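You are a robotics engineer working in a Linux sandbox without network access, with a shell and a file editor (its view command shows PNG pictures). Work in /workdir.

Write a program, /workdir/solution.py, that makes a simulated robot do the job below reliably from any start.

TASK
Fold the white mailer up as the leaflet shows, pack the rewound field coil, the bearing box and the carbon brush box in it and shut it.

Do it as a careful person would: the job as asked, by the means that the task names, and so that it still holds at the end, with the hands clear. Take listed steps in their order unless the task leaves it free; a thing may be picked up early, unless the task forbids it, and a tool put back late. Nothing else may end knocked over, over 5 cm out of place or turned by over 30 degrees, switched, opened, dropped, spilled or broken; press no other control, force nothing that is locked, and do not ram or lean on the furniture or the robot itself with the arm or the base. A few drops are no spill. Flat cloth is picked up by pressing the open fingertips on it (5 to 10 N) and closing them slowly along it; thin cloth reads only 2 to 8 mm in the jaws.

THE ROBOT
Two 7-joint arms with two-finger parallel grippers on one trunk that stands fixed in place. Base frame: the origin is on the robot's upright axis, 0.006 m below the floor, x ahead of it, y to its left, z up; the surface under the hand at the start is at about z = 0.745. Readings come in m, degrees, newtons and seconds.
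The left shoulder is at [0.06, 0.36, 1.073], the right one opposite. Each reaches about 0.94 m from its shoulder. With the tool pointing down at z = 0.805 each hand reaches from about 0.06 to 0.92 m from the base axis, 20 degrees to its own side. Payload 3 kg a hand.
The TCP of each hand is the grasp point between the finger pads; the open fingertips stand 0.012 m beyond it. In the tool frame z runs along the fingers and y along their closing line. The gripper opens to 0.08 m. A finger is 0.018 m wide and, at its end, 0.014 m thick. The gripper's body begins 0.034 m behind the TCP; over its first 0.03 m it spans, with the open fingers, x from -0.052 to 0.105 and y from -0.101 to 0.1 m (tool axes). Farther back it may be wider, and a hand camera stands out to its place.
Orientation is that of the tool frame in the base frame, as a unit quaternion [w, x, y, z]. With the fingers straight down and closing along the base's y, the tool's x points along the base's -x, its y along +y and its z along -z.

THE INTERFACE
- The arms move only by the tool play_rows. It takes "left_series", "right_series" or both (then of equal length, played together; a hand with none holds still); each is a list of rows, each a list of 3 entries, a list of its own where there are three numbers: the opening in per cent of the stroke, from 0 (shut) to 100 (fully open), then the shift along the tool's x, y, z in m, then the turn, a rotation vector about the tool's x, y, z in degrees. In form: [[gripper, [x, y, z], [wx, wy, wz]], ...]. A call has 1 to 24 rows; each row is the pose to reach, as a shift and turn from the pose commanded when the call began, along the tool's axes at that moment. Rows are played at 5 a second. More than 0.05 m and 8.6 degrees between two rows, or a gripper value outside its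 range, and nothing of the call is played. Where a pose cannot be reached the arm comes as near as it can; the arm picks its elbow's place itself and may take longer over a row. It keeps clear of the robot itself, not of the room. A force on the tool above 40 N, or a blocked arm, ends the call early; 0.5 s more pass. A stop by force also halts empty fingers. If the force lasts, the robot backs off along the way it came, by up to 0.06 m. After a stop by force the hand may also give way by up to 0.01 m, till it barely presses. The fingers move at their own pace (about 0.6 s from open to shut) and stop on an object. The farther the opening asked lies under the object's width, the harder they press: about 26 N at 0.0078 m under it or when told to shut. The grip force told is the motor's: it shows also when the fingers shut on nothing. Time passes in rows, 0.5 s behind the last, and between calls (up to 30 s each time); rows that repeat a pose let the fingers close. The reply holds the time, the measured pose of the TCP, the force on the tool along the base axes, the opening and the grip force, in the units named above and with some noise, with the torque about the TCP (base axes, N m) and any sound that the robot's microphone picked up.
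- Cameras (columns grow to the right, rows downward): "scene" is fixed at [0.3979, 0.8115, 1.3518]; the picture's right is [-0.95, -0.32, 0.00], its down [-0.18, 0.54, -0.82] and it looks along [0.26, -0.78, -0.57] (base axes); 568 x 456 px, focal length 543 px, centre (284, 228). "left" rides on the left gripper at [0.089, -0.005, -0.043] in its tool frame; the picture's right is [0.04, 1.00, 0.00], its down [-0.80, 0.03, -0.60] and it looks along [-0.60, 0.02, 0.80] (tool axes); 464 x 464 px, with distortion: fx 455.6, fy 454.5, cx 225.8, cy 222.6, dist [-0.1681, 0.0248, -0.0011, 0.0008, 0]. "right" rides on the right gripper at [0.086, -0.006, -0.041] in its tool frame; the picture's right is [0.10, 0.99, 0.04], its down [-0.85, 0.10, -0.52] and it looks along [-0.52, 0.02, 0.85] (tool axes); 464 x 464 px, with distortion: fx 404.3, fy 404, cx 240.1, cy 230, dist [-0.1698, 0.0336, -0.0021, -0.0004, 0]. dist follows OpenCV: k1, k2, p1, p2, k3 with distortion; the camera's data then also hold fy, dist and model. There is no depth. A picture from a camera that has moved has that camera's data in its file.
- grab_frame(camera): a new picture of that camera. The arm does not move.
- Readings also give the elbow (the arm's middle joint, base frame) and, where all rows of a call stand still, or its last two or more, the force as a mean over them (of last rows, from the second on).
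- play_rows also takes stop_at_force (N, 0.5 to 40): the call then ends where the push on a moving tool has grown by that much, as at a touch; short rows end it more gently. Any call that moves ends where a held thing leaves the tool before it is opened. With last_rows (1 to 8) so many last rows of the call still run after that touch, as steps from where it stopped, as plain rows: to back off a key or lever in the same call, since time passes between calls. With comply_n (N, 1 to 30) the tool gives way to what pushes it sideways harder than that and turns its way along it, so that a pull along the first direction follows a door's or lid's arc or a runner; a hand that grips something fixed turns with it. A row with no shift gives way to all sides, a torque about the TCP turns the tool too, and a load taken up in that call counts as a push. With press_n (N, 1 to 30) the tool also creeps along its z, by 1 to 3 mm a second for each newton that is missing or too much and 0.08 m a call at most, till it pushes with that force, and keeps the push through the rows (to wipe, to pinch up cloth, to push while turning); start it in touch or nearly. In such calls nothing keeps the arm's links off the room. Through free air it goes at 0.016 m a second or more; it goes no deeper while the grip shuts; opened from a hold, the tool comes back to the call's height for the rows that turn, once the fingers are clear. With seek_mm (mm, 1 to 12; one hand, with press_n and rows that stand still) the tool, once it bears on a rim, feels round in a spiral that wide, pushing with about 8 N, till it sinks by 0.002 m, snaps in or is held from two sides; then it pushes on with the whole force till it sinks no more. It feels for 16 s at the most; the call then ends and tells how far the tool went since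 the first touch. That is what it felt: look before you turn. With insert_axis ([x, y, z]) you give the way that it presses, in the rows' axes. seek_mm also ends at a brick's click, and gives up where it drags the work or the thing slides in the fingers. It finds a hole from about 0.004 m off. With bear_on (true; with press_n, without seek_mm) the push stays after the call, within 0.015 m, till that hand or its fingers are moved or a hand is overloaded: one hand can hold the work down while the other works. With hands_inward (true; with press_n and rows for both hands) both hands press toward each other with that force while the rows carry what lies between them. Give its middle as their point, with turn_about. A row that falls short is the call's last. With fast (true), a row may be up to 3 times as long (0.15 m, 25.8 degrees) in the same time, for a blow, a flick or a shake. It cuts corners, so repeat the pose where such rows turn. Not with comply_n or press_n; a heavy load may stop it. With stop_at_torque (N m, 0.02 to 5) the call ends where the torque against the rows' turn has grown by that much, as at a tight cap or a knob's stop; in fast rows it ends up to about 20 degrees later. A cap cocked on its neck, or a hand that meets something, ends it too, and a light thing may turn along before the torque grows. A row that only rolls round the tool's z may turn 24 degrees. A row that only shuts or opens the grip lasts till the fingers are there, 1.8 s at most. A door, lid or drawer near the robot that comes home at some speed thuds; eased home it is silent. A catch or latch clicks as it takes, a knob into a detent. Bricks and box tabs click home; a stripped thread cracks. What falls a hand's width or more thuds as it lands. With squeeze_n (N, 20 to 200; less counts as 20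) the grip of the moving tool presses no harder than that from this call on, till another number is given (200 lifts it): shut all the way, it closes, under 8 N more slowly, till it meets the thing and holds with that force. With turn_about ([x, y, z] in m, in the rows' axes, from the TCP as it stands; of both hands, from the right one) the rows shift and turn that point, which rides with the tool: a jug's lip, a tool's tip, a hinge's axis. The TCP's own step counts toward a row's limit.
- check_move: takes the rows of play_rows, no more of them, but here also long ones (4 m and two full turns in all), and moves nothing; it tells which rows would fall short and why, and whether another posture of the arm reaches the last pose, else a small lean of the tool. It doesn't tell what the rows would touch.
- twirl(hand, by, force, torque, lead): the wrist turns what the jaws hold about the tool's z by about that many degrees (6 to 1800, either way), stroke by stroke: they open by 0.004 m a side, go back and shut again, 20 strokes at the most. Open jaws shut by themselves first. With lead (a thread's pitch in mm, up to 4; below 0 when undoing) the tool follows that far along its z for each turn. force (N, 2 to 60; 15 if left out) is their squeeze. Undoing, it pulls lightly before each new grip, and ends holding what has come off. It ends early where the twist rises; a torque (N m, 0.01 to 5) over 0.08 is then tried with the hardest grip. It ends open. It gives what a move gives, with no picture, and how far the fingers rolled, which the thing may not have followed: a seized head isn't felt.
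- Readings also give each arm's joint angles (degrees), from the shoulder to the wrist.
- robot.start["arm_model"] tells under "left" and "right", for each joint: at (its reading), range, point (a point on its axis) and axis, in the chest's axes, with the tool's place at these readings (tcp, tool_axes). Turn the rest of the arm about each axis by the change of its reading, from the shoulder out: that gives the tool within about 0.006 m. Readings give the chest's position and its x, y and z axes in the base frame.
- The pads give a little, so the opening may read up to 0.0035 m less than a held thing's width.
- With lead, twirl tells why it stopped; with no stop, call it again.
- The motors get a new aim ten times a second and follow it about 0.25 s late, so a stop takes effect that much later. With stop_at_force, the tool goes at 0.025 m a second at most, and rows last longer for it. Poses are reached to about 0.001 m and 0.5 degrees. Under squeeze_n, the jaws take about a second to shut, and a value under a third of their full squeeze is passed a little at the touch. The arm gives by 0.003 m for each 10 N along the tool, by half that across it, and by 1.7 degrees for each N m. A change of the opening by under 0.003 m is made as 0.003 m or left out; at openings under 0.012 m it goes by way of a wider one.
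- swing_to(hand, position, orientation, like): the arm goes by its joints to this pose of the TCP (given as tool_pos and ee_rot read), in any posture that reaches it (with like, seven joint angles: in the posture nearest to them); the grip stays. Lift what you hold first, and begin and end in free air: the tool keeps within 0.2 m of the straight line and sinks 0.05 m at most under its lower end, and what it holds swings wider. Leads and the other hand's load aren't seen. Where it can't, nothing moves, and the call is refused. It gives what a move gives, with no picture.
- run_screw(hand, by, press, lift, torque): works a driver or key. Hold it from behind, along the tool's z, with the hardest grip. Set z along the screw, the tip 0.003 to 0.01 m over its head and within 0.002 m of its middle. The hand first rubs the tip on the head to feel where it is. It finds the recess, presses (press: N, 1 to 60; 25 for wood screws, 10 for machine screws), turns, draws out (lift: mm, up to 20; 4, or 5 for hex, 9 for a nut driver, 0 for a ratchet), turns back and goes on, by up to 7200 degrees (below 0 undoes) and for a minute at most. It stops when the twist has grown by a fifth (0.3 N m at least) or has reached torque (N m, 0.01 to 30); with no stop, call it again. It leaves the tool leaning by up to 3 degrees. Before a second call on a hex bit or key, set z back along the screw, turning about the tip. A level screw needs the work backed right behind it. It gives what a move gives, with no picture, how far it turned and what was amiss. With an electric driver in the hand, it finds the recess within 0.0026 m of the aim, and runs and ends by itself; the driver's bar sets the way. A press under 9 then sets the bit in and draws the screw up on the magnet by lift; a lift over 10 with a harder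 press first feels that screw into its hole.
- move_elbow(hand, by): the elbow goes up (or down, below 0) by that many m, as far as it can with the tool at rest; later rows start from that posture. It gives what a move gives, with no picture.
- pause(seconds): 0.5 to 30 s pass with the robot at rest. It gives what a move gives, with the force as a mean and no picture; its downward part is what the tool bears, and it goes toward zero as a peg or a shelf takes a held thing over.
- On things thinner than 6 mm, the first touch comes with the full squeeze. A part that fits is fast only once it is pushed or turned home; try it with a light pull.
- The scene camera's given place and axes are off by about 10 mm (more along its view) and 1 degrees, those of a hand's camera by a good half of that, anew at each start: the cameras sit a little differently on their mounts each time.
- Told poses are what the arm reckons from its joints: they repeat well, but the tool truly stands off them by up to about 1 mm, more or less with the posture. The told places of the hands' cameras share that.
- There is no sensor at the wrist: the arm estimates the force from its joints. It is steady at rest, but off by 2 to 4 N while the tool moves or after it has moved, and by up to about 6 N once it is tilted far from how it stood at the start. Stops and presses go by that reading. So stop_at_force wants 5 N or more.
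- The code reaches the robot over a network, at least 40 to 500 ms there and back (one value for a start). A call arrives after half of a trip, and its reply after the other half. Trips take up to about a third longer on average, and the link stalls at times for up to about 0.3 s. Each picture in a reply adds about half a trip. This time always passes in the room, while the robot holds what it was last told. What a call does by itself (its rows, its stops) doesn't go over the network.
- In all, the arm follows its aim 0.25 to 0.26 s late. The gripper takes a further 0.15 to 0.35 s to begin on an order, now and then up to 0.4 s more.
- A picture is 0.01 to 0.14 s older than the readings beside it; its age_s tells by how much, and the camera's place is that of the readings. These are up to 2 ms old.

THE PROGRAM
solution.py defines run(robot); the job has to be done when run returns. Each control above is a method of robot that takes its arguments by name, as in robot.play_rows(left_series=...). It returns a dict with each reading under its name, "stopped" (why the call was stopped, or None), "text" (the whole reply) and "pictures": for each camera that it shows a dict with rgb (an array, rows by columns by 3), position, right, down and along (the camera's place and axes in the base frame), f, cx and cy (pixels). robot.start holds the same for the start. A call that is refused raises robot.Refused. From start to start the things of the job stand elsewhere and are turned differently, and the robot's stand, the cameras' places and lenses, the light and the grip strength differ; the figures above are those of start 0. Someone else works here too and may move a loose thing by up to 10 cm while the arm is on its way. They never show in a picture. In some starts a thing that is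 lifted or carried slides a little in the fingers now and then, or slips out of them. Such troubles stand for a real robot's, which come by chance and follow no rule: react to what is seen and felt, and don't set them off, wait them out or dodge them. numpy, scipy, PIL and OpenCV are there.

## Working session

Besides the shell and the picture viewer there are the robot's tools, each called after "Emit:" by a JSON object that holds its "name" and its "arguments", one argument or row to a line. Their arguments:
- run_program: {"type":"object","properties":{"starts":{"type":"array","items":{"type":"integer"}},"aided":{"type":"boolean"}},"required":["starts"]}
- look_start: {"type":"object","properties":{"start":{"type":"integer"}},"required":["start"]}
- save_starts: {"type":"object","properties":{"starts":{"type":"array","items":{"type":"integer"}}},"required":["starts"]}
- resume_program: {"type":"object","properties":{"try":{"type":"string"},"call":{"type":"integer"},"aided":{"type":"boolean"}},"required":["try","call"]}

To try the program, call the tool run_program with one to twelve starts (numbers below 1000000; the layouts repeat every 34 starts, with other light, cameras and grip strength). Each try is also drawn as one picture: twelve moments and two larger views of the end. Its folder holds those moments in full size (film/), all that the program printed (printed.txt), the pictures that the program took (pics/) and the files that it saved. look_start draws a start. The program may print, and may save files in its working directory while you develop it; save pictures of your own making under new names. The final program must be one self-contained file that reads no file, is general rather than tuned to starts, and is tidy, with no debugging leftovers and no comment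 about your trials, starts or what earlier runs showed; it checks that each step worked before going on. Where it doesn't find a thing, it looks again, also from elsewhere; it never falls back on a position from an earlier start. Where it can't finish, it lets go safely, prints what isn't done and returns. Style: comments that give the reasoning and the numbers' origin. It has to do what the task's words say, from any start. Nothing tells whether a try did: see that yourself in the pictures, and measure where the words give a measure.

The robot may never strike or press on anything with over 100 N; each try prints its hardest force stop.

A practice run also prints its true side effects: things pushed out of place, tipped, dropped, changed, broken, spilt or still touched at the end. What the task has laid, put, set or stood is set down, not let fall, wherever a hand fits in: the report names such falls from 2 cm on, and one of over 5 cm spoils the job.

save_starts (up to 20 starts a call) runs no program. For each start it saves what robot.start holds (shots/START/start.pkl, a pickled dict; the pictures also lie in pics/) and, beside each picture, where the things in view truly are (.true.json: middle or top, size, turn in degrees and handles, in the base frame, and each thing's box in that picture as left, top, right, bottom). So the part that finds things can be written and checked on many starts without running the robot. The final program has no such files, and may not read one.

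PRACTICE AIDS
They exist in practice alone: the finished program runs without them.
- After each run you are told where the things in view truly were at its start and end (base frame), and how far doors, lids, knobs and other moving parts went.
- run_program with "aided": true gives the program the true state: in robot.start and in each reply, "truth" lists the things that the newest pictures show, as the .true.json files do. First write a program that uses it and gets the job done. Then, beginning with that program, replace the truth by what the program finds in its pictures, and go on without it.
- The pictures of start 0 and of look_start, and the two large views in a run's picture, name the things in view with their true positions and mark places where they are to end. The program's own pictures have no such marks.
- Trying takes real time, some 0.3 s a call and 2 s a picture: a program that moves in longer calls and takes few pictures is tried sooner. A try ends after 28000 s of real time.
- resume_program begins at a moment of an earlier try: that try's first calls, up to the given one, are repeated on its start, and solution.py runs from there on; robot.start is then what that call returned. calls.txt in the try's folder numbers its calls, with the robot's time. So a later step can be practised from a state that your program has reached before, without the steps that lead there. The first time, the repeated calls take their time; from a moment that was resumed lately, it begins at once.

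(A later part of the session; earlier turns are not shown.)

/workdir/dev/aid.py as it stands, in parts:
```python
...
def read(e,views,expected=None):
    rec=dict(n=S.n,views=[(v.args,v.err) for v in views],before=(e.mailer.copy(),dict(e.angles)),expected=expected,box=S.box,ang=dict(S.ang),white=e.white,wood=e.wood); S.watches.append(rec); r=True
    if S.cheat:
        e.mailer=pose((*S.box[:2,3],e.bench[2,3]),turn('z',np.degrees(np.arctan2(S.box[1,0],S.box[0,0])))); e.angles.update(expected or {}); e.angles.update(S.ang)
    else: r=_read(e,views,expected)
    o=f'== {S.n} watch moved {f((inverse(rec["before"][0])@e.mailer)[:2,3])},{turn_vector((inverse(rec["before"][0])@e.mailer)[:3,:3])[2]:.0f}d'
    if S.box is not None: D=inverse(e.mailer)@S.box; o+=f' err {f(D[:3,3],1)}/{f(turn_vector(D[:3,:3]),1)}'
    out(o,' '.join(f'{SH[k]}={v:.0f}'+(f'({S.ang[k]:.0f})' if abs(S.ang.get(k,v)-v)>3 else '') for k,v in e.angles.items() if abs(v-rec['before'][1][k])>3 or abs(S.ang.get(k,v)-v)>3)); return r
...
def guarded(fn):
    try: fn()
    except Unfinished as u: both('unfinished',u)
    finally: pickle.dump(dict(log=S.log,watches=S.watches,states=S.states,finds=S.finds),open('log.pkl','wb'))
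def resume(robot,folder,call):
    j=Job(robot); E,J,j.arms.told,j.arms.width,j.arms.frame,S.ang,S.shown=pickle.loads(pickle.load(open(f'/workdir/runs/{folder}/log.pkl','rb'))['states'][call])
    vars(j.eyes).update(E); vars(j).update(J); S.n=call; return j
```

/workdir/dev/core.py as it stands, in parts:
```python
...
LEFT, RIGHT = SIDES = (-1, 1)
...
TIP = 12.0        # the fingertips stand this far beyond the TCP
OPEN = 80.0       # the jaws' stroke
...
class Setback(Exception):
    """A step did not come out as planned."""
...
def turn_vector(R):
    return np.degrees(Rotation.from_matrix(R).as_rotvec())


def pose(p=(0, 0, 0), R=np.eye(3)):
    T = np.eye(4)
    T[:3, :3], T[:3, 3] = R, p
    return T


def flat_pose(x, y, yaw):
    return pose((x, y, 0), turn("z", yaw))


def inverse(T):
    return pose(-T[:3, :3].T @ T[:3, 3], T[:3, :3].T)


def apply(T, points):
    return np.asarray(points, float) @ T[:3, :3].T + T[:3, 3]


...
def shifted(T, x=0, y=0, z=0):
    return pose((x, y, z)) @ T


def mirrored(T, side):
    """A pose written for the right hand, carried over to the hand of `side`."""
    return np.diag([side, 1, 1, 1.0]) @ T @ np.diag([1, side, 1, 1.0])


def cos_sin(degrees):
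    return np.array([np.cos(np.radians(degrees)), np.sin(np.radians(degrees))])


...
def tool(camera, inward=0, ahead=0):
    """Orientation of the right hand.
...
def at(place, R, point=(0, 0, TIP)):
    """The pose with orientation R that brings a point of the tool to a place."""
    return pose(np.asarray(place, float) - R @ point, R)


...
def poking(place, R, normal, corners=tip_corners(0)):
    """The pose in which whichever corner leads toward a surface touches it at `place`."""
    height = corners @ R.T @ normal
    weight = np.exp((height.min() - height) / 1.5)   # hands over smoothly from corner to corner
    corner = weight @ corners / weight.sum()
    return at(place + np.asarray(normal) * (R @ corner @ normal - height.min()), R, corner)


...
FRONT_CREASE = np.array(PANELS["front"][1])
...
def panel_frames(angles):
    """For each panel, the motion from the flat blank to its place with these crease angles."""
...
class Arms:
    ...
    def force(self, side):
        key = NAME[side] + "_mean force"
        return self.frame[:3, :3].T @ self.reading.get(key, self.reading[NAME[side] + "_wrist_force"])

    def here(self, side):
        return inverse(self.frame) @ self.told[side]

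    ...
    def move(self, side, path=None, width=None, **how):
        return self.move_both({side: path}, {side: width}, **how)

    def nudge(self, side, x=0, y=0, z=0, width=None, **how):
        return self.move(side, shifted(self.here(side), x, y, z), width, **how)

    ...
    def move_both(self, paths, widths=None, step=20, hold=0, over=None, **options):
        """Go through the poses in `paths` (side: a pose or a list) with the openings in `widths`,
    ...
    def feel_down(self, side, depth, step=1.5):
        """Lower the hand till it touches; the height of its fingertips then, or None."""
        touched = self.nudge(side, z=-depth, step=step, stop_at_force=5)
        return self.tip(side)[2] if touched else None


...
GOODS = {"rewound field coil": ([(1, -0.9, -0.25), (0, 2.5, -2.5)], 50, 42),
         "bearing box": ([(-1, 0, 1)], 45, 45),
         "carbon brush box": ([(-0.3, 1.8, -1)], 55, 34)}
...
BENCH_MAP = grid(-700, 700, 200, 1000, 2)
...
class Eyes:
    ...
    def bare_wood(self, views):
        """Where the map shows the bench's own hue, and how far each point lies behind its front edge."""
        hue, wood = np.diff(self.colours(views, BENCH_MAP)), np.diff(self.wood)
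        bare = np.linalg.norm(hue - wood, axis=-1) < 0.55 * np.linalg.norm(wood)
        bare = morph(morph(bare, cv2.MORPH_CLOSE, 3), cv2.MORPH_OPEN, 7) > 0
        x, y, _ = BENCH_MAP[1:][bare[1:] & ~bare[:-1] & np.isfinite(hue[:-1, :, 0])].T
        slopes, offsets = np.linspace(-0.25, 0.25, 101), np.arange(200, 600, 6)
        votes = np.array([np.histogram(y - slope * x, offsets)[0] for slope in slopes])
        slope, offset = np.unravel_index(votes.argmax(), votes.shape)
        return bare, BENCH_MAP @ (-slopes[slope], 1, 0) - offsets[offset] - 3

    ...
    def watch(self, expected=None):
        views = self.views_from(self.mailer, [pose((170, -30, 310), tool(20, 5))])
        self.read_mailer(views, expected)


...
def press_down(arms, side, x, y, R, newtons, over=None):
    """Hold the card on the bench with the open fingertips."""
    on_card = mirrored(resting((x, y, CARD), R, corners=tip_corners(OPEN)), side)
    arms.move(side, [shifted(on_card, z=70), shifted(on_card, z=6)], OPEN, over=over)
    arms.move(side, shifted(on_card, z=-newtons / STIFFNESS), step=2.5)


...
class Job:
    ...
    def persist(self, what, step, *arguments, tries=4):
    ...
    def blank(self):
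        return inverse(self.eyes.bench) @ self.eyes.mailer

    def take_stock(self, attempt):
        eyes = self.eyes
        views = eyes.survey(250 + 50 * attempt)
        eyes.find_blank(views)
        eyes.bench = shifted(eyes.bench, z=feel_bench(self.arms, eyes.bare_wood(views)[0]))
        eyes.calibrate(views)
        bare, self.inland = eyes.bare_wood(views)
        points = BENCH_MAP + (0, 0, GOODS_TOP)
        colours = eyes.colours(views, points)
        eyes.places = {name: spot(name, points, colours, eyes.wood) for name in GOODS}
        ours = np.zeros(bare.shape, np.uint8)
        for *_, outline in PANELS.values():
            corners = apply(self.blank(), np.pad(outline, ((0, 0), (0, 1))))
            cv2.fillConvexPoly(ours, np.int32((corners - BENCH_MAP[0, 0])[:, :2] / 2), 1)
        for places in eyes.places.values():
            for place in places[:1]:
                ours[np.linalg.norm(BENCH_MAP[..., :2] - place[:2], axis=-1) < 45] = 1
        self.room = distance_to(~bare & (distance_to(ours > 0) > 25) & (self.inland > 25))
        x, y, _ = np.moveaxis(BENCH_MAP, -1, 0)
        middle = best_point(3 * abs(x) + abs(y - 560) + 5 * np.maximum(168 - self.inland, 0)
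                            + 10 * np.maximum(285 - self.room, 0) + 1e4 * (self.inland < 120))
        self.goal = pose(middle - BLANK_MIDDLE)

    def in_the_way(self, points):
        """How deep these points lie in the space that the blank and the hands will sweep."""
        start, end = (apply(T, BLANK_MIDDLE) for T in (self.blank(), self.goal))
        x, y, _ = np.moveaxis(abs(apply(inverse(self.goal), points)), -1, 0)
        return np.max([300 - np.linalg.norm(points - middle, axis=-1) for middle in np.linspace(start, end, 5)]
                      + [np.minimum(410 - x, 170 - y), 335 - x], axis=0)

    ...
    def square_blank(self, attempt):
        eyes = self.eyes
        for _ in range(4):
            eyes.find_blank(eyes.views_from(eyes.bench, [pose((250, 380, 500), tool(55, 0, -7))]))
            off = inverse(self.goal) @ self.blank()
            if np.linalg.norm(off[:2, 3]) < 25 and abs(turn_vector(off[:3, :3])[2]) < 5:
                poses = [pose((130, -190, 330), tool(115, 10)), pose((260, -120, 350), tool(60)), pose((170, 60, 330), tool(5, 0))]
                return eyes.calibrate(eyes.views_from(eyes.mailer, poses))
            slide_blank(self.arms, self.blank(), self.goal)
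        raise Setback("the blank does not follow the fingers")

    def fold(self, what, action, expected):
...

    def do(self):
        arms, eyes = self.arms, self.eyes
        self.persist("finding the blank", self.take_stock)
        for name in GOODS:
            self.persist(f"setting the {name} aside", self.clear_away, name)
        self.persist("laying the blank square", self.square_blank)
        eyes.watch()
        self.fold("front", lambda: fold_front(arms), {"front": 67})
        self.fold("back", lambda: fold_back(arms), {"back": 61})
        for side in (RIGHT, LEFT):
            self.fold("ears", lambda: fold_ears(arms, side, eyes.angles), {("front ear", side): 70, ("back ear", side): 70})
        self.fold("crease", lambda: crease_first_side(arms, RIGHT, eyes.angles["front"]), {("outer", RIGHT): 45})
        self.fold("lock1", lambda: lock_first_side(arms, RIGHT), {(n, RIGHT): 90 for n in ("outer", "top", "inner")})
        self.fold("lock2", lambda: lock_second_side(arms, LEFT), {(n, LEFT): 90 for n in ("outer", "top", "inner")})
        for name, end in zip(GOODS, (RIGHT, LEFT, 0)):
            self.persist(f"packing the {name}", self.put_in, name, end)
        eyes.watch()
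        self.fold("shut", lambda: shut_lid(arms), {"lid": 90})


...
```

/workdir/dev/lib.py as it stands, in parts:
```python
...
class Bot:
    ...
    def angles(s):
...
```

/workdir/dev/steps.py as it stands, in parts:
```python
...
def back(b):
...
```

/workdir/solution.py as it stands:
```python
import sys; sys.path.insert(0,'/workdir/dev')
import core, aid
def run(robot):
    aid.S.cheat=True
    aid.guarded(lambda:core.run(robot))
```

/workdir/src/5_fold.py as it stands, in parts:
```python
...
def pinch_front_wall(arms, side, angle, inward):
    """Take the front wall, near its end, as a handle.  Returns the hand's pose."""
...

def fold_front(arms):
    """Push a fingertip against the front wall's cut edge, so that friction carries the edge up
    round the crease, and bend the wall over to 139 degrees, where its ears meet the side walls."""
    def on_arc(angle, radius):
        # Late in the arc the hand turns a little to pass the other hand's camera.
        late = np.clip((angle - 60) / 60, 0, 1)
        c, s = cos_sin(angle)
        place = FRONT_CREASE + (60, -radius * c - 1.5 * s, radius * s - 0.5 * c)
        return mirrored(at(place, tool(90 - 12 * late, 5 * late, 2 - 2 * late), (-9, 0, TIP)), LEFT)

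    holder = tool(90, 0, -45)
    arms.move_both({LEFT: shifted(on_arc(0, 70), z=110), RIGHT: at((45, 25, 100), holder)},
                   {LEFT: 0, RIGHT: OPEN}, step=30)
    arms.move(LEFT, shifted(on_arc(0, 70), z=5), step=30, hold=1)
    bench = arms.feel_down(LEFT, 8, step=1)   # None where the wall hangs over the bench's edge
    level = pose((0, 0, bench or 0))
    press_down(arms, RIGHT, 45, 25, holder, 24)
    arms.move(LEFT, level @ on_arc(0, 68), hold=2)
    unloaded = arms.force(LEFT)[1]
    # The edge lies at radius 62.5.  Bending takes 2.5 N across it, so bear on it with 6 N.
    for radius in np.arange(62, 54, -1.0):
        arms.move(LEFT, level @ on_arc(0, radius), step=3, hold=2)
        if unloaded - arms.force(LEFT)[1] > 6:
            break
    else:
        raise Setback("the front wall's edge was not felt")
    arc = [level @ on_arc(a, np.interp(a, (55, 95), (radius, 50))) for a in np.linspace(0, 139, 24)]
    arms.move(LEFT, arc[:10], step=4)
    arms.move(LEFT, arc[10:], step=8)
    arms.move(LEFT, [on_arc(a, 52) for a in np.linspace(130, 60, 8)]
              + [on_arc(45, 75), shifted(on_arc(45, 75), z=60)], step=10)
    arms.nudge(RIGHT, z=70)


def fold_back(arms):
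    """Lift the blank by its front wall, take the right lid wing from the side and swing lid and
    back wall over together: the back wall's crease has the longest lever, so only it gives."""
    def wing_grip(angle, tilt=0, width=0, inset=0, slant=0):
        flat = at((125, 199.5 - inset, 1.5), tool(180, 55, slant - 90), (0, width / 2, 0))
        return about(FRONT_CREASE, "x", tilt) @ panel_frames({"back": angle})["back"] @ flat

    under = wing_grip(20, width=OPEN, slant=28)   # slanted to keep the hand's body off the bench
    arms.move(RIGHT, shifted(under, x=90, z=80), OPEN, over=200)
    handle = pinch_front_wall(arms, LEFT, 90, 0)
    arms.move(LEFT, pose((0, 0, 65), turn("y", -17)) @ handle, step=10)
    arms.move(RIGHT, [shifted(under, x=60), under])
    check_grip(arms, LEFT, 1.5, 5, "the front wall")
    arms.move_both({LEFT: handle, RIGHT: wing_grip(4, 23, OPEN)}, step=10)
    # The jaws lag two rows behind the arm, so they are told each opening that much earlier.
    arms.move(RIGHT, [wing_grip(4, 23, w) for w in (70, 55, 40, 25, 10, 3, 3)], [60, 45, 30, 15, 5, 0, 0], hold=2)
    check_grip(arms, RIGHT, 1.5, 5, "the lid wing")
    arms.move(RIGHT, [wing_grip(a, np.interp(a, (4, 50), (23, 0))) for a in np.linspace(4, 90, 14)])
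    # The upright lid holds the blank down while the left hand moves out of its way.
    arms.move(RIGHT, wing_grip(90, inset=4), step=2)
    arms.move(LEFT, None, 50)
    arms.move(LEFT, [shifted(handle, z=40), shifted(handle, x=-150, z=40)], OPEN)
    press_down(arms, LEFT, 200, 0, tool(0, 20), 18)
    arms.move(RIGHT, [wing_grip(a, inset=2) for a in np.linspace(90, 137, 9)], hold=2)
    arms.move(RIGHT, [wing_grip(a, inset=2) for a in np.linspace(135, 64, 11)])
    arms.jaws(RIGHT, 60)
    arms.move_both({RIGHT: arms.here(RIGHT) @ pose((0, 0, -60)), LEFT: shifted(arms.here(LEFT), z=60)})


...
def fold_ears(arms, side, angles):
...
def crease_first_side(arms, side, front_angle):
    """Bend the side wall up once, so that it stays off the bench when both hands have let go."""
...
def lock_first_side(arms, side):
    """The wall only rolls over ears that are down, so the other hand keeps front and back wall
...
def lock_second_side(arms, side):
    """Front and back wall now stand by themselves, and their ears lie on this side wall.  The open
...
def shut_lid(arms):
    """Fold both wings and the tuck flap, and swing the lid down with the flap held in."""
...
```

```bash
cd /workdir && ./last
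```

```text
/workdir/runs/040_start0/
1 views_from:543 L[-250,378,488 F0,-1,0 g80.1] R[249,379,488 F-2,0,-1 g80.1]
4 views_from:543 L[-250,378,488 F-1,0,0 g80.1] R[250,378,488 F-1,-1,1 g80.1]
7 views_from:543 L[-250,378,488 F-1,0,0 g80.1] R[250,378,488 F-1,0,0 g80.1]
== 9 calibrate at -106,565,-31d err -0.5,3.2,0.5/0.2
10 feel_bench:636 L[-420,400,318 F-1,-1,0 g80.1] R[146,562,40 F-1,2,2 g0.0] box -1,3,0/0,0,0 
   ! 11 {'stopped': "stopped in row 15 (right hand): the force on the tool changed by as much as was asked; the commanded pose now lies on the row's line, as far along as the tool got"}
11 feel_bench:637 R[146,562,1 F-1,2,2 g0.0] 
12 feel_bench:638 R[146,562,61 F-2,0,-3 g0.0] 
== 12 calibrate at -106,565,-31d err -0.6,3.4,-0.3/-0.2
13 look_at:587 L[-420,400,318 F0,0,1 g80.1] R[235,573,273 F-2,1,0 g80.1] 
== 14 look field 234,579,80 err -4,-1,0d
15 pick_up:687 R[234,578,29 F-2,0,3 g67.9] box 0,3,0/0,0,0 
16 pick_up:688 R[233,578,7 F-1,-1,2 g67.9] 
17 pick_up:690 R[233,578,7 F-1,-1,2 g38.8] 
18 pick_up:692 R[234,578,44 F0,1,-2 g38.8] 
19 park:709 R[339,693,44 F-2,0,-1 g38.8] box -1,3,0/0,0,0 
20 set_down:700 R[339,694,28 F-1,-2,0 g38.8] 
   ! 21 {'stopped': "stopped in row 13 (right hand): the force on the tool changed by as much as was asked; the commanded pose now lies on the row's line, as far along as the tool got"}
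21 set_down:701 R[339,694,7 F-1,0,2 g38.8] 
22 set_down:702 R[339,694,7 F-1,0,0 g38.8] 
23 set_down:703 R[339,694,7 F0,0,1 g46.5] 
24 set_down:704 R[340,693,77 F-1,-1,-2 g46.5] 
25 look_at:587 L[-401,714,260 F0,0,-1 g80.1] R[420,401,319 F-1,1,0 g46.5] 
== 26 look box -404,799,81 err 0,-8,-0d
27 look_at:587 L[-421,400,318 F0,-1,0 g80.1] R[156,657,269 F-1,1,2 g79.8] box 0,3,0/0,0,0 
== 28 look brush 155,706,10 err -3,-3,0d
29 pick_up:687 R[155,705,29 F0,0,3 g59.8] 
30 pick_up:688 R[154,705,7 F-1,1,3 g59.8] 
31 pick_up:690 R[154,705,7 F-1,1,3 g35.3] 
32 pick_up:692 R[155,705,45 F-1,1,0 g35.3] 
33 park:709 R[339,784,45 F-3,0,1 g35.3] box -1,3,0/0,0,0 
34 set_down:700 R[339,783,28 F-2,0,1 g35.3] 
   ! 35 {'stopped': "stopped in row 13 (right hand): the force on the tool changed by as much as was asked; the commanded pose now lies on the row's line, as far along as the tool got"}
35 set_down:701 R[339,784,7 F-1,-1,2 g35.3] 
36 set_down:702 R[339,784,7 F-1,-1,2 g35.3] 
37 set_down:703 R[339,784,7 F0,-1,2 g43.4] 
38 set_down:704 R[339,784,77 F-1,1,0 g43.4] 
39 views_from:543 L[-249,378,488 F-1,0,0 g80.1] R[250,378,488 F-1,-1,1 g79.4] 
== 41 calibrate at -103,562,-31d err -5.3,4.1,-0.3/0.1
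42 slide_blank:661 L[-306,577,7 F0,0,1 g0.0] R[100,547,7 F-1,1,3 g0.0] box -5,4,0/0,0,0 
   ! 43 {'stopped': "stopped in row 10 (left hand): the force on the tool changed by as much as was asked; the commanded pose now lies on the row's line, as far along as the tool got"}
43 slide_blank:665 L[-306,577,0 F-1,-1,0 g0.0] 
44 slide_blank:669 L[-305,576,1 F0,-1,0 g0.0] 
   ! 45 {'stopped': "stopped in row 10 (right hand): the force on the tool changed by as much as was asked; the commanded pose now lies on the row's line, as far along as the tool got"}
45 slide_blank:665 R[100,546,0 F-1,1,3 g0.0] 
46 slide_blank:669 R[100,547,1 F-1,0,2 g0.0] 
47 slide_blank:670 L[-289,581,1 F-1,-1,1 g0.0] R[84,543,1 F-1,0,1 g0.0] box -3,6,0/0,0,0 
48 slide_blank:675 L[-167,444,1 F-2,-1,0 g0.0] R[167,593,1 F0,0,0 g0.0] box 109,18,0/0,0,30 
49 slide_blank:676 L[-173,438,50 F-1,0,-1 g0.0] R[173,598,50 F0,0,0 g0.0] 
50 views_from:543 L[-250,379,488 F-1,-1,0 g79.8] R[250,379,488 F-1,-1,3 g80.1] 
== 52 calibrate at 1,515,-1d err -1.4,5.7,-0.3/0.2
53 views_from:543 L[-129,-190,318 F-1,0,1 g79.8] R[128,-190,318 F-2,0,2 g80.1] box -1,6,0/0,0,0 
56 views_from:543 L[-261,-120,337 F0,0,0 g79.8] R[260,-119,338 F-2,-1,1 g80.1] 
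59 views_from:543 L[-170,60,318 F0,-1,0 g79.8] R[170,61,318 F1,-1,2 g80.1] 
== 61 calibrate at 0,520,-1d err 0.2,1.3,-0.3/0.2
62 views_from:543 L[-169,-30,298 F0,0,0 g79.8] R[169,-30,298 F-2,1,0 g80.1] box 0,1,0/0,0,0 
== 64 watch moved 0,1,0d err 0.0,0.0,-0.3/0.0,0.0,0.0 
65 fold_front:764 L[-60,-141,111 F-1,0,0 g0.0] R[45,25,100 F-2,1,0 g80.1] box 0,0,0/0,0,0 
66 fold_front:766 L[-60,-140,6 F-1,0,1 g0.0] 
67 fold_front:767 L[-60,-140,-2 F-1,-1,1 g0.0] 
68 press_down:734 R[45,25,16 F0,1,2 g80.1] 
69 press_down:735 R[45,26,9 F4,-6,24 g79.8] 
70 fold_front:770 L[-60,-138,1 F0,0,0 g0.0] R[45,26,9 F4,-6,24 g79.8] 
71 fold_front:774 L[-59,-133,2 F-1,-2,1 g0.0] R[45,26,9 F4,-5,24 g79.8] 
72 fold_front:774 L[-60,-133,1 F-1,-4,0 g0.0] R[45,26,9 F3,-5,24 g79.8] 
73 fold_front:774 L[-60,-132,1 F-2,-7,1 g0.0] R[45,26,9 F3,-4,24 g79.8] box 0,1,0/0,0,0 
74 fold_front:780 L[-60,-107,50 F0,-2,0 g0.0] R[45,26,9 F3,-4,24 g80.1] 
75 fold_front:781 L[-62,-33,35 F0,-1,1 g0.0] R[45,27,9 F4,-5,24 g80.1] 
76 fold_front:782 L[-60,-124,114 F1,0,-1 g0.0] R[45,27,9 F4,-5,25 g80.1] 
77 fold_front:784 R[45,25,70 F-3,1,-1 g80.1] 
78 views_from:543 L[-169,-30,298 F0,-1,1 g80.1] R[169,-30,299 F-2,0,0 g80.1] 
== 80 watch moved 0,1,-0d err 0.0,0.0,-0.3/0.0,0.0,0.0 
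## front, attempt 1: it did not stay folded
81 let_go:1043 L[-169,-30,298 F0,0,1 g80.1] box 0,0,0/0,0,0 
82 let_go:1043 L[-175,-30,368 F0,-1,0 g80.1] 
83 let_go:1043 R[169,-30,298 F-2,0,0 g80.1] 
84 let_go:1043 R[175,-29,368 F-1,-1,-1 g80.1] 
## Not done: front, and all that comes after it.
```

```bash
cd /workdir && ls runs/037*/; tail -n 22 runs/037*/out.txt | cut -c1-170; cat runs/037*/solution.py 2>/dev/null | head -40
```

```text
calls.txt
film
film.png
log.pkl
out.txt
pics
printed.txt
solution.py
21 edge L[-150,-10,6 e7.8 F-3,-7,22 g79.6/0] R[51,-83,3 e1.3 F2,-5,2 g79.9/0] box 0,1,0/0,0,0 
22 a5 L[-150,-10,6 e7.8 F-3,-7,22 g79.6/0] R[51,-83,7 e2.0 F1,-5,-1 g79.9/0] box 0,1,2/0,-1,0 F=2
23 a12 L[-150,-9,6 e7.5 F-3,-6,22 g79.6/0] R[51,-82,15 e1.8 F1,-5,-1 g79.9/0] box 0,2,7/0,-3,1 lbe=2 lo=2
24 a20 L[-150,-9,6 e7.5 F-2,-6,22 g79.6/0] R[50,-77,24 e1.0 F0,-2,0 g79.9/0] box 0,3,0/0,0,1 lo=-0 lt=2
26 y-110 L[-150,-9,6 e7.5 F-1,-6,22 g79.6/0] R[50,-70,24 e0.5 F0,-1,2 g79.9/0] box 0,3,0/0,0,1 
27 y-90 L[-150,-9,6 e7.5 F-2,-6,22 g79.6/0] R[50,-49,24 e0.7 F1,1,3 g79.9/0] box 0,3,0/0,0,1 
import sys; sys.path.insert(0,'/workdir/dev')
from steps import *
def run(robot):
    b=resume(robot,36,18)
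    lift(b,-1,-8)
    R=tool(1,0,0,3); sg=-np.sign(R[1,1]); P=lambda y,z,R=R:at([50,y,z],R,[0,sg*40,12]); z=1.4
    mv(b,1,P(-130,z)); mv(b,1,P(-122,z),step=2); b.say('edge')
    for a in (5,12,20):
        c,s=cs(a); mv(b,1,P(-61.5-60.5*c,z+60.5*s),step=2); b.say(f'a{a}')
    b.pic('right')
    for y in (-110,-90): mv(b,1,P(y,22),step=5); b.say(f'y{y}')
```

```bash
cd /workdir && cat > solution.py <<'E'
import sys; sys.path.insert(0,'/workdir/dev')
import core, aid
from core import *
def run(robot):
    aid.S.cheat=True
    j=aid.resume(robot,'040_start0',64); arms=j.arms
    def go():
        holder = tool(90, 0, -45)
        def on_arc(angle, radius, lean, z):
            c, s = cos_sin(angle)
            return mirrored(at((60, -61.5-radius * c, z+radius * s), tool(90, 0, lean), (-9, 0, TIP)), LEFT)
        arms.move_both({LEFT: on_arc(0, 70,0,110), RIGHT: at((45, 25, 100), holder)},{LEFT: 0, RIGHT: OPEN}, step=30)
        press_down(arms, RIGHT, 45, 25, holder, 24)
        for lean,z,r in ((2,.5,60),(2,-6,60),(2,.5,58),(-10,1.5,59),(15,-4,60)):
            aid.out('--',lean,z,r)
            arms.move(LEFT,on_arc(0,70,lean,z),hold=1); arms.move(LEFT,on_arc(0,r,lean,z),step=3,hold=1)
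            for a in (2,5,12,25): arms.move(LEFT,on_arc(a,r,lean,z),step=2)
            arms.move(LEFT,on_arc(25,75,lean,z))
            if aid.S.ang['front']>3: break
    aid.guarded(go)
E
```

```text
(no output)
```

Emit:
{"name": "resume_program", "arguments": {
  "try": "040_start0",
  "call": 64,
  "aided": true
}}

```text
start 0: the program ran to its end; ended at 188 s after 38 calls; force stops 0; side effects: mb box is still touched; picture: runs/041_start0/film.png
truly, at the start (base frame, m): white mailer middle [0.568, 0.105, 0.747], turned -121.0 degrees; rewound field coil middle [0.58, -0.238, 0.755], turned 170.0 degrees; white mailer inside top [0.572, 0.103, 0.748], turned -121.0 degrees; bearing box middle [0.807, 0.404, 0.754], turned 81.0 degrees; carbon brush box middle [0.709, -0.158, 0.754], turned -80.0 degrees; white mailer right inner wall middle [0.465, -0.065, 0.747], turned to 0.0 degrees (shut 90.0, open 0.0); white mailer right wall top middle [0.483, -0.036, 0.747], turned to 0.0 degrees (shut 90.0, open 0.0); white mailer right back ear middle [0.583, -0.047, 0.747], turned to 0.0 degrees (shut 90.0, open 0.0); white mailer right outer wall middle [0.501, -0.006, 0.747], turned to 0.0 degrees (shut 90.0, open 0.0); white mailer left front ear middle [0.553, 0.257, 0.747], turned to -0.0 degrees (shut 90.0, open 0.0); white mailer right lid wing middle [0.67, -0.085, 0.747], turned to 0.0 degrees (shut 90.0, open 0.0); white mailer left outer wall middle [0.636, 0.216, 0.747], turned to 0.0 degrees (shut 90.0, open 0.0); white mailer left wall top middle [0.654, 0.246, 0.747], turned to 0.0 degrees (shut 90.0, open 0.0); white mailer left inner wall middle [0.671, 0.275, 0.747], turned to 0.0 degrees (shut 90.0, open 0.0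); white mailer front wall middle [0.489, 0.153, 0.747], turned to 0.0 degrees (shut 90.0, open 0.0); white mailer right front ear middle [0.427, 0.048, 0.747], turned to -0.0 degrees (shut 90.0, open 0.0)
truly, at the end (base frame, m): white mailer middle [0.524, 0.001, 0.747], turned -92.0 degrees; white mailer inside top [0.528, 0.001, 0.748], turned -92.0 degrees; bearing box middle [0.807, 0.404, 0.754], turned 81.0 degrees; white mailer back wall middle [0.617, -0.002, 0.747], turned to 0.0 degrees (shut 90.0, open 0.0); white mailer front wall middle [0.431, 0.004, 0.748], turned to 1.3 degrees (shut 90.0, open 0.0); white mailer left front ear middle [0.436, 0.126, 0.748], turned to 0.2 degrees (shut 90.0, open 0.0); white mailer right outer wall middle [0.52, -0.129, 0.747], turned to 0.0 degrees (shut 90.0, open 0.0); white mailer right wall top middle [0.519, -0.164, 0.747], turned to 0.0 degrees (shut 90.0, open 0.0); white mailer right front ear middle [0.428, -0.118, 0.748], turned to 0.0 degrees (shut 90.0, open 0.0); white mailer lid middle [0.708, -0.004, 0.747], turned to -0.0 degrees (shut 90.0, open 0.0); white mailer right inner wall middle [0.518, -0.198, 0.747], turned to 0.0 degrees (shut 90.0, open 0.0); white mailer left outer wall middle [0.527, 0.131, 0.747], turned to -0.0 degrees (shut 90.0, open 0.0); white mailer right lid wing middle [0.706, -0.115, 0.747], turned to 0.0 degrees (shut 90.0, open 0.0); white mailer left back ear middle [0.619, 0.121, 0.747], turned to 0.0 degrees (shut 90.0, open 0.0); white mailer left wall top middle [0.528, 0.166, 0.747], turned to 0.0 degrees (shut 90.0, open 0.0); white mailer left inner wall middle [0.53, 0.2, 0.747], turned to 0.0 degrees (shut 90.0, open 0.0)
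truly, parts that move: white mailer right inner wall turns from 90 (shut) to 0 (open) degrees: 0 at the start, 0 to 0 on the way, 0 at the end; white mailer right wall top turns from 90 (shut) to 0 (open) degrees: 0 at the start, 0 to 0 on the way, 0 at the end; white mailer right back ear turns from 90 (shut) to 0 (open) degrees: 0 at the start, 0 to 0.7 on the way, 0.4 at the end; white mailer right outer wall turns from 90 (shut) to 0 (open) degrees: 0 at the start, 0 to 0 on the way, 0 at the end; white mailer left front ear turns from 90 (shut) to 0 (open) degrees: -0 at the start, -0 to 0.2 on the way, 0.2 at the end; white mailer right lid wing turns from 90 (shut) to 0 (open) degrees: 0 at the start, 0 to 0 on the way, 0 at the end; white mailer left outer wall turns from 90 (shut) to 0 (open) degrees: 0 at the start, 0 to 0 on the way, -0 at the end; white mailer left wall top turns from 90 (shut) to 0 (open) degrees: 0 at the start, 0 to 0 on the way, 0 at the end
```

```bash
cd /workdir && ./last | sed 's/ R\[[^]]*\]//'
```

```text
/workdir/runs/041_start0/
65 go:12 L[-60,-141,110 F-1,0,1 g0.0] box 0,0,0/0,0,0 
66 press_down:734 
67 press_down:735 
-- 2 0.5 60
68 go:16 L[-60,-141,1 F0,-1,1 g0.0] 
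69 go:16 L[-60,-131,1 F-1,-5,1 g0.0] box 0,1,0/0,0,0 
70 go:17 L[-60,-131,3 F0,-4,0 g0.0] box 0,2,0/0,0,0 
71 go:17 L[-59,-130,6 F-1,0,-1 g0.0] 
72 go:17 L[-60,-129,13 F0,0,0 g0.0] 
73 go:17 L[-60,-125,26 F1,1,-1 g0.0] 
74 go:18 L[-60,-139,32 F0,0,1 g0.0] 
-- 2 -6 60
75 go:16 L[-60,-141,-6 F-1,0,1 g0.0] box -1,2,0/0,0,0 
76 go:16 L[-60,-131,-6 F1,-3,0 g0.0] 
77 go:17 L[-60,-131,-4 F1,-4,1 g0.0] 
78 go:17 L[-60,-131,-1 F1,-3,-2 g0.0] F=4
79 go:17 L[-60,-130,5 F-1,-3,-2 g0.0] F=9
80 go:17 L[-60,-125,19 F1,-1,0 g0.0] box -1,2,0/0,0,-1 F=0
81 go:18 L[-60,-138,25 F0,0,-1 g0.0] 
-- 2 0.5 58
82 go:16 L[-60,-141,0 F1,-1,1 g0.0] 
83 go:16 L[-60,-130,1 F0,-4,2 g0.0] 
84 go:17 L[-60,-130,2 F0,-3,1 g0.0] 
85 go:17 L[-60,-128,6 F1,0,0 g0.0] 
86 go:17 L[-59,-127,12 F0,-1,0 g0.0] 
87 go:17 L[-60,-123,24 F0,0,-1 g0.0] 
88 go:18 L[-61,-139,32 F0,0,-1 g0.0] 
-- -10 1.5 59
89 go:16 L[-60,-140,3 F-1,-1,2 g0.0] 
90 go:16 L[-60,-130,3 F-1,-3,-1 g0.0] 
91 go:17 L[-60,-130,5 F0,-4,-1 g0.0] box -1,3,0/0,0,-1 
92 go:17 L[-60,-129,8 F0,0,0 g0.0] 
93 go:17 L[-60,-128,16 F0,-1,-1 g0.0] 
94 go:17 L[-60,-124,28 F-1,-1,-1 g0.0] 
95 go:18 L[-60,-139,35 F0,-1,-1 g0.0] 
-- 15 -4 60
96 go:16 L[-60,-140,-6 F0,0,1 g0.0] box -1,3,0/0,0,0 
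97 go:16 L[-60,-130,-6 F0,0,0 g0.0] 
98 go:17 L[-60,-131,-4 F0,0,0 g0.0] 
99 go:17 L[-60,-130,-1 F0,0,1 g0.0] 
100 go:17 L[-60,-129,6 F1,0,0 g0.0] 
101 go:17 L[-60,-125,19 F0,-1,0 g0.0] 
102 go:18 L[-60,-138,25 F0,0,1 g0.0] 
```

```bash
cd /workdir && python3 - <<'E'
p='/workdir/src/5_fold.py'; s=open(p).read()
a=s.index('def fold_front'); b=s.index('def fold_back')
s=s[:a]+'''def fold_front(arms):
    """Press a finger's pad against the front wall's cut edge, so that friction carries the edge up
    round the crease, and bend the wall over to 139 degrees, where its ears meet the side walls."""
    def on_arc(angle, radius):
        # The first 3 degrees of lean keep the other finger off the card; with 25, the pad slides
        # down the wall's face instead of sticking.
        c, s = cos_sin(angle)
        place = FRONT_CREASE + (60, -radius * c - 1.5 * s, radius * s - 1.5 * c)
        return mirrored(at(place, tool(0, 0, np.interp(angle, (0, 35), (3, 25))), (0, 35, TIP)), LEFT)

    holder = tool(90, 0, -45)
    arms.move_both({LEFT: shifted(on_arc(0, 68), z=110), RIGHT: at((45, 25, 100), holder)},
                   {LEFT: 70, RIGHT: OPEN}, step=30)
    arms.move(LEFT, shifted(on_arc(0, 68), z=6), hold=1)
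    arms.feel_down(LEFT, 10, step=1)
    level = pose((0, 0, arms.here(LEFT)[2, 3] - on_arc(0, 68)[2, 3]))
    press_down(arms, RIGHT, 45, 25, holder, 24)
    unloaded = arms.force(LEFT)[1]
    # The edge lies at radius 62.5.  Bending takes 2.5 N across it, so bear on it with twice that.
    for radius in np.arange(61, 52, -1.5):
        arms.move(LEFT, level @ on_arc(0, radius), step=3)
        if unloaded - arms.force(LEFT)[1] > 5:
            break
    else:
        raise Setback("the front wall's edge was not felt")
    # The blank creeps away under that push, so the radius goes on shrinking.
    arc = [level @ on_arc(a, np.interp(a, (0, 35, 65), (radius - 0.5, radius - 2, 50))) for a in np.linspace(0, 139, 24)]
    for k in range(0,24,3): arms.move(LEFT, arc[k:k+3])
    arms.move(LEFT, [on_arc(a, 52) for a in np.linspace(130, 50, 8)] + [shifted(on_arc(50, 52), z=60)])
    arms.nudge(RIGHT, z=70)


'''+s[b:]
open(p,'w').write(s)
p='/workdir/src/6_job.py'; s=open(p).read()
a=s.index('    def do(self):'); b=s.index('def run(robot)')
s=s[:a]+'''    def do(self, first=0, last=99):
        arms, eyes = self.arms, self.eyes
        if not first:
            self.persist("finding the blank", self.take_stock)
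            for name in GOODS:
                self.persist(f"setting the {name} aside", self.clear_away, name)
            self.persist("laying the blank square", self.square_blank)
            eyes.watch()
        def packing():
            for name, end in zip(GOODS, (RIGHT, LEFT, 0)):
                self.persist(f"packing the {name}", self.put_in, name, end)
        for step in [("front", lambda: fold_front(arms), {"front": 67}),
            ("back", lambda: fold_back(arms), {"back": 61}),
            ("ears", lambda: fold_ears(arms, 1, eyes.angles), {("front ear", 1): 70, ("back ear", 1): 70}),
            ("ears", lambda: fold_ears(arms, -1, eyes.angles), {("front ear", -1): 70, ("back ear", -1): 70}),
            ("crease", lambda: crease_first_side(arms, RIGHT, eyes.angles["front"]), {("outer", RIGHT): 45}),
            ("lock1", lambda: lock_first_side(arms, RIGHT), {(n, RIGHT): 90 for n in ("outer", "top", "inner")}),
            ("lock2", lambda: lock_second_side(arms, LEFT), {(n, LEFT): 90 for n in ("outer", "top", "inner")}),
            ("pack", packing, {}),
            ("shut", lambda: shut_lid(arms), {"lid": 90})][max(first-1,0):last]:
            self.fold(*step)


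'''+s[b:]
open(p,'w').write(s)
E
./build; cat > res <<'E'
#!/bin/bash
# ./res folder call firststep laststep [cheat]
cat > /workdir/solution.py <<F
import sys; sys.path.insert(0,'/workdir/dev')
import core, aid
def run(robot):
    aid.S.cheat=${5:-True}
    j=aid.resume(robot,'$1',$2)
    aid.guarded(lambda:j.do($3,$4))
F
/workdir/build
E
chmod +x res; ./res 040_start0 64 1 4
```

```text
(no output)
```

Emit:
{"name": "resume_program", "arguments": {
  "try": "040_start0",
  "call": 64,
  "aided": true
}}

```text
start 0: the program ran to its end; ended at 173 s after 25 calls; force stops 0; side effects: none; picture: runs/042_start0/film.png
truly, at the start (base frame, m): white mailer middle [0.568, 0.105, 0.747], turned -121.0 degrees; rewound field coil middle [0.58, -0.238, 0.755], turned 170.0 degrees; white mailer inside top [0.572, 0.103, 0.748], turned -121.0 degrees; bearing box middle [0.807, 0.404, 0.754], turned 81.0 degrees; carbon brush box middle [0.709, -0.158, 0.754], turned -80.0 degrees; white mailer right inner wall middle [0.465, -0.065, 0.747], turned to 0.0 degrees (shut 90.0, open 0.0); white mailer right wall top middle [0.483, -0.036, 0.747], turned to 0.0 degrees (shut 90.0, open 0.0); white mailer right back ear middle [0.583, -0.047, 0.747], turned to 0.0 degrees (shut 90.0, open 0.0); white mailer right outer wall middle [0.501, -0.006, 0.747], turned to 0.0 degrees (shut 90.0, open 0.0); white mailer left front ear middle [0.553, 0.257, 0.747], turned to -0.0 degrees (shut 90.0, open 0.0); white mailer right lid wing middle [0.67, -0.085, 0.747], turned to 0.0 degrees (shut 90.0, open 0.0); white mailer left outer wall middle [0.636, 0.216, 0.747], turned to 0.0 degrees (shut 90.0, open 0.0); white mailer left wall top middle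 [0.654, 0.246, 0.747], turned to 0.0 degrees (shut 90.0, open 0.0); white mailer left inner wall middle [0.671, 0.275, 0.747], turned to 0.0 degrees (shut 90.0, open 0.0); white mailer front wall middle [0.489, 0.153, 0.747], turned to 0.0 degrees (shut 90.0, open 0.0); white mailer right front ear middle [0.427, 0.048, 0.747], turned to -0.0 degrees (shut 90.0, open 0.0)
truly, at the end (base frame, m): white mailer middle [0.523, 0.001, 0.747], turned -92.0 degrees; rewound field coil middle [0.697, -0.34, 0.755], turned 180.0 degrees; white mailer inside top [0.527, 0.001, 0.749], turned -92.0 degrees; bearing box middle [0.807, 0.404, 0.754], turned 81.0 degrees; carbon brush box middle [0.788, -0.339, 0.754], turned 0.0 degrees; white mailer right wall top middle [0.519, -0.164, 0.747], turned to 0.0 degrees (shut 90.0, open 0.0); white mailer left wall top middle [0.528, 0.166, 0.747], turned to 0.0 degrees (shut 90.0, open 0.0); white mailer right inner wall middle [0.517, -0.198, 0.747], turned to 0.0 degrees (shut 90.0, open 0.0); white mailer left inner wall middle [0.529, 0.2, 0.747], turned to 0.0 degrees (shut 90.0, open 0.0); white mailer left outer wall middle [0.527, 0.131, 0.747], turned to 0.0 degrees (shut 90.0, open 0.0); white mailer right outer wall middle [0.52, -0.129, 0.747], turned to 0.0 degrees (shut 90.0, open 0.0); white mailer left front ear middle [0.435, 0.126, 0.747], turned to 0.2 degrees (shut 90.0, open 0.0); white mailer right front ear middle [0.428, -0.119, 0.747], turned to 0.0 degrees (shut 90.0, open 0.0); white mailer right back ear middle [0.611, -0.124, 0.747], turned to 0.4 degrees (shut 90.0, open 0.0); white mailer left back ear middle [0.619, 0.12, 0.747], turned to 0.0 degrees (shut 90.0, open 0.0); white mailer front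 wall middle [0.431, 0.004, 0.747], turned to 0.0 degrees (shut 90.0, open 0.0)
truly, parts that move: white mailer right inner wall turns from 90 (shut) to 0 (open) degrees: 0 at the start, 0 to 0 on the way, 0 at the end; white mailer right wall top turns from 90 (shut) to 0 (open) degrees: 0 at the start, 0 to 0 on the way, 0 at the end; white mailer right back ear turns from 90 (shut) to 0 (open) degrees: 0 at the start, 0 to 0.4 on the way, 0.4 at the end; white mailer right outer wall turns from 90 (shut) to 0 (open) degrees: 0 at the start, 0 to 0 on the way, 0 at the end; white mailer left front ear turns from 90 (shut) to 0 (open) degrees: -0 at the start, -0 to 0.2 on the way, 0.2 at the end; white mailer right lid wing turns from 90 (shut) to 0 (open) degrees: 0 at the start, 0 to 0 on the way, 0 at the end; white mailer left outer wall turns from 90 (shut) to 0 (open) degrees: 0 at the start, 0 to 0 on the way, 0 at the end; white mailer left wall top turns from 90 (shut) to 0 (open) degrees: 0 at the start, 0 to 0 on the way, 0 at the end
front, attempt 1: it did not stay folded
unfinished front
```

```bash
cd /workdir && ./last
```

```text
/workdir/runs/042_start0/
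65 fold_front:764 L[-60,-94,112 F-1,0,1 g70.0] R[45,25,100 F-2,2,-1 g80.1] box 0,0,0/0,0,0 
66 fold_front:766 L[-60,-95,8 F-1,-1,0 g70.0] 
   ! 67 {'stopped': "stopped in row 10 (left hand): the force on the tool changed by as much as was asked; the commanded pose now lies on the row's line, as far along as the tool got"}
67 fold_front:767 L[-60,-94,1 F0,0,1 g69.6] 
68 press_down:734 R[45,25,16 F-1,1,0 g80.1] 
69 press_down:735 R[45,25,9 F4,-7,25 g79.8] 
70 fold_front:773 L[-59,-89,1 F-1,-2,1 g70.0] R[45,25,9 F3,-6,24 g79.8] 
71 fold_front:773 L[-60,-87,1 F0,-3,1 g70.3] R[44,26,9 F2,-5,24 g79.8] box 0,1,0/0,0,0 
72 fold_front:773 L[-60,-87,1 F-1,-6,1 g70.7] R[44,26,9 F2,-4,24 g79.8] box 0,1,0/0,0,-1 
73 fold_front:780 L[-60,-84,18 F0,1,-1 g70.0] R[44,27,9 F1,-2,23 g79.8] box -1,2,0/0,0,-1 
74 fold_front:780 L[-60,-79,41 F0,-1,1 g70.0] R[44,27,9 F1,-2,23 g79.8] 
75 fold_front:780 L[-60,-67,54 F0,-1,0 g70.0] R[44,27,9 F1,-2,22 g79.8] 
76 fold_front:780 L[-60,-52,61 F1,-1,1 g70.0] R[44,27,9 F1,-2,23 g79.8] 
77 fold_front:780 L[-59,-37,65 F0,-1,1 g70.0] R[44,27,9 F1,-2,23 g79.8] 
78 fold_front:780 L[-60,-21,64 F1,-1,1 g70.0] R[44,27,9 F1,-2,23 g79.8] 
79 fold_front:780 L[-60,-7,59 F0,-1,2 g70.0] R[44,27,9 F1,-2,23 g79.8] 
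80 fold_front:780 L[-60,6,49 F1,0,1 g70.0] R[44,27,9 F2,-3,24 g79.8] 
81 fold_front:781 L[-60,-65,114 F1,-1,0 g70.0] R[44,27,9 F2,-3,22 g79.8] box -1,3,0/0,0,0 
82 fold_front:782 R[45,25,70 F-2,0,-1 g80.1] box -1,2,0/0,0,-1 
83 views_from:543 L[-170,-29,298 F0,-1,0 g79.8] R[169,-30,298 F-4,1,2 g80.1] 
== 85 watch moved -1,2,-1d err 0.0,0.0,-0.3/0.0,0.0,0.0 
## front, attempt 1: it did not stay folded
86 let_go:1041 L[-170,-29,298 F1,-2,1 g79.8] box 0,0,0/0,0,0 
87 let_go:1041 L[-176,-30,367 F-1,-1,1 g79.8] 
88 let_go:1041 R[169,-30,298 F-4,1,2 g80.1] 
89 let_go:1041 R[175,-30,368 F-1,0,-1 g80.1] 
## unfinished front
```

```bash
cd /workdir && python3 - <<'E'
p='/workdir/src/5_fold.py'; s=open(p).read()
a=s.index('def fold_front'); b=s.index('def fold_back')
s=s[:a]+'''def fold_front(arms):
    """The front wall hangs over the bench's edge.  A fingertip gets under it and bends it over to
    139 degrees, where its ears meet the side walls."""
    def on_wall(angle):
        # The hand straightens on the way, to pass the other one.
        R = tool(np.interp(angle, (30, 100), (55, 80)), *(np.interp(angle, (55, 135), ends) for ends in ((-8, 5), (35, 0))))
        wall = panel_frames({"front": angle})["front"]
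        return mirrored(poking(apply(wall, (60, -111.5, 0)), R, -wall[:3, 2]), LEFT)

    holder = tool(90, 0, -45)
    below = shifted(on_wall(0), z=-28)
    arms.move_both({LEFT: shifted(below, y=-25, z=130), RIGHT: at((45, 25, 100), holder)}, {LEFT: 0, RIGHT: OPEN}, step=30)
    press_down(arms, RIGHT, 45, 25, holder, 22)
    arms.move(LEFT, shifted(below, y=-25, z=45), hold=1)
    if arms.move(LEFT, [shifted(below, y=-25), below], step=5, stop_at_force=8):
        raise Setback("there is no room under the front wall")
    arms.move(LEFT, [on_wall(a) for a in np.linspace(0, 139, 18)], step=10, hold=1)
    arms.move(LEFT, [on_wall(a) for a in np.linspace(139, 55, 8)] + [shifted(on_wall(55), z=60)])
    arms.nudge(RIGHT, z=70)


'''+s[b:]
s=s.replace("def fold_back(arms):","def fold_back(arms, place):")
s=s.replace('''back wall over together: the back wall's crease has the longest lever, so only it gives."""''','''back wall over together: the back wall's crease has the longest lever, so only it gives.
    On the way the blank is brought back from the bench's edge, to `place` (base frame)."""''')
s=s.replace('''    handle = pinch_front_wall(arms, LEFT, 90, 0)
''','''    handle = pinch_front_wall(arms, LEFT, 90, 0)
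    arms.frame = place
''')
open(p,'w').write(s)
p='/workdir/src/6_job.py'; s=open(p).read()
a=s.index('        x, y, _ = np.moveaxis(BENCH_MAP, -1, 0)'); b=s.index('    def in_the_way')
s=s[:a]+'''        # First the front wall (124 from the middle) is to overhang by 30; then all lies on the bench again.
        self.brink, self.goal = (self.edge @ pose((0, y, 0)) for y in (94, 130))

'''+s[b:]
s=s.replace("bare, self.inland = eyes.bare_wood(views)","bare, self.edge = eyes.bare_wood(views)\n        self.inland = apply(inverse(self.edge), BENCH_MAP)[..., 1]")
s=s.replace("for T in (self.blank(), self.goal))","for T in (self.blank(), self.brink))").replace("off = inverse(self.goal)","off = inverse(self.brink)").replace("self.blank(), self.goal)\n","self.blank(), self.brink)\n")
s=s.replace("np.linalg.norm(off[:2, 3]) < 25 and abs(turn_vector(off[:3, :3])[2]) < 5","abs(off[0, 3]) < 20 and abs(off[1, 3]) < 10 and abs(turn_vector(off[:3, :3])[2]) < 4")
s=s.replace('lambda: fold_back(arms)','back').replace("        def packing():","        def back():\n            eyes.mailer = eyes.bench @ self.goal\n            fold_back(arms, eyes.mailer)\n        def packing():")
open(p,'w').write(s)
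p='/workdir/src/3_sight.py'; s=open(p).read()
s=s.replace("and how far each point lies behind its front edge","and a frame on its front edge, ahead of the robot")
s=s.replace("return bare, BENCH_MAP @ (-slopes[slope], 1, 0) - offsets[offset] - 3","return bare, flat_pose(0, offsets[offset] + 3, np.degrees(np.arctan(slopes[slope])))")
open(p,'w').write(s)
E
cat > full <<'E'
#!/bin/bash
cat > /workdir/solution.py <<F
import sys; sys.path.insert(0,'/workdir/dev')
import core, aid
def run(robot):
    aid.S.cheat=${1:-True}
    aid.guarded(lambda:core.run(robot))
F
/workdir/build
E
chmod +x full; ./full
```

```text
(no output)
```

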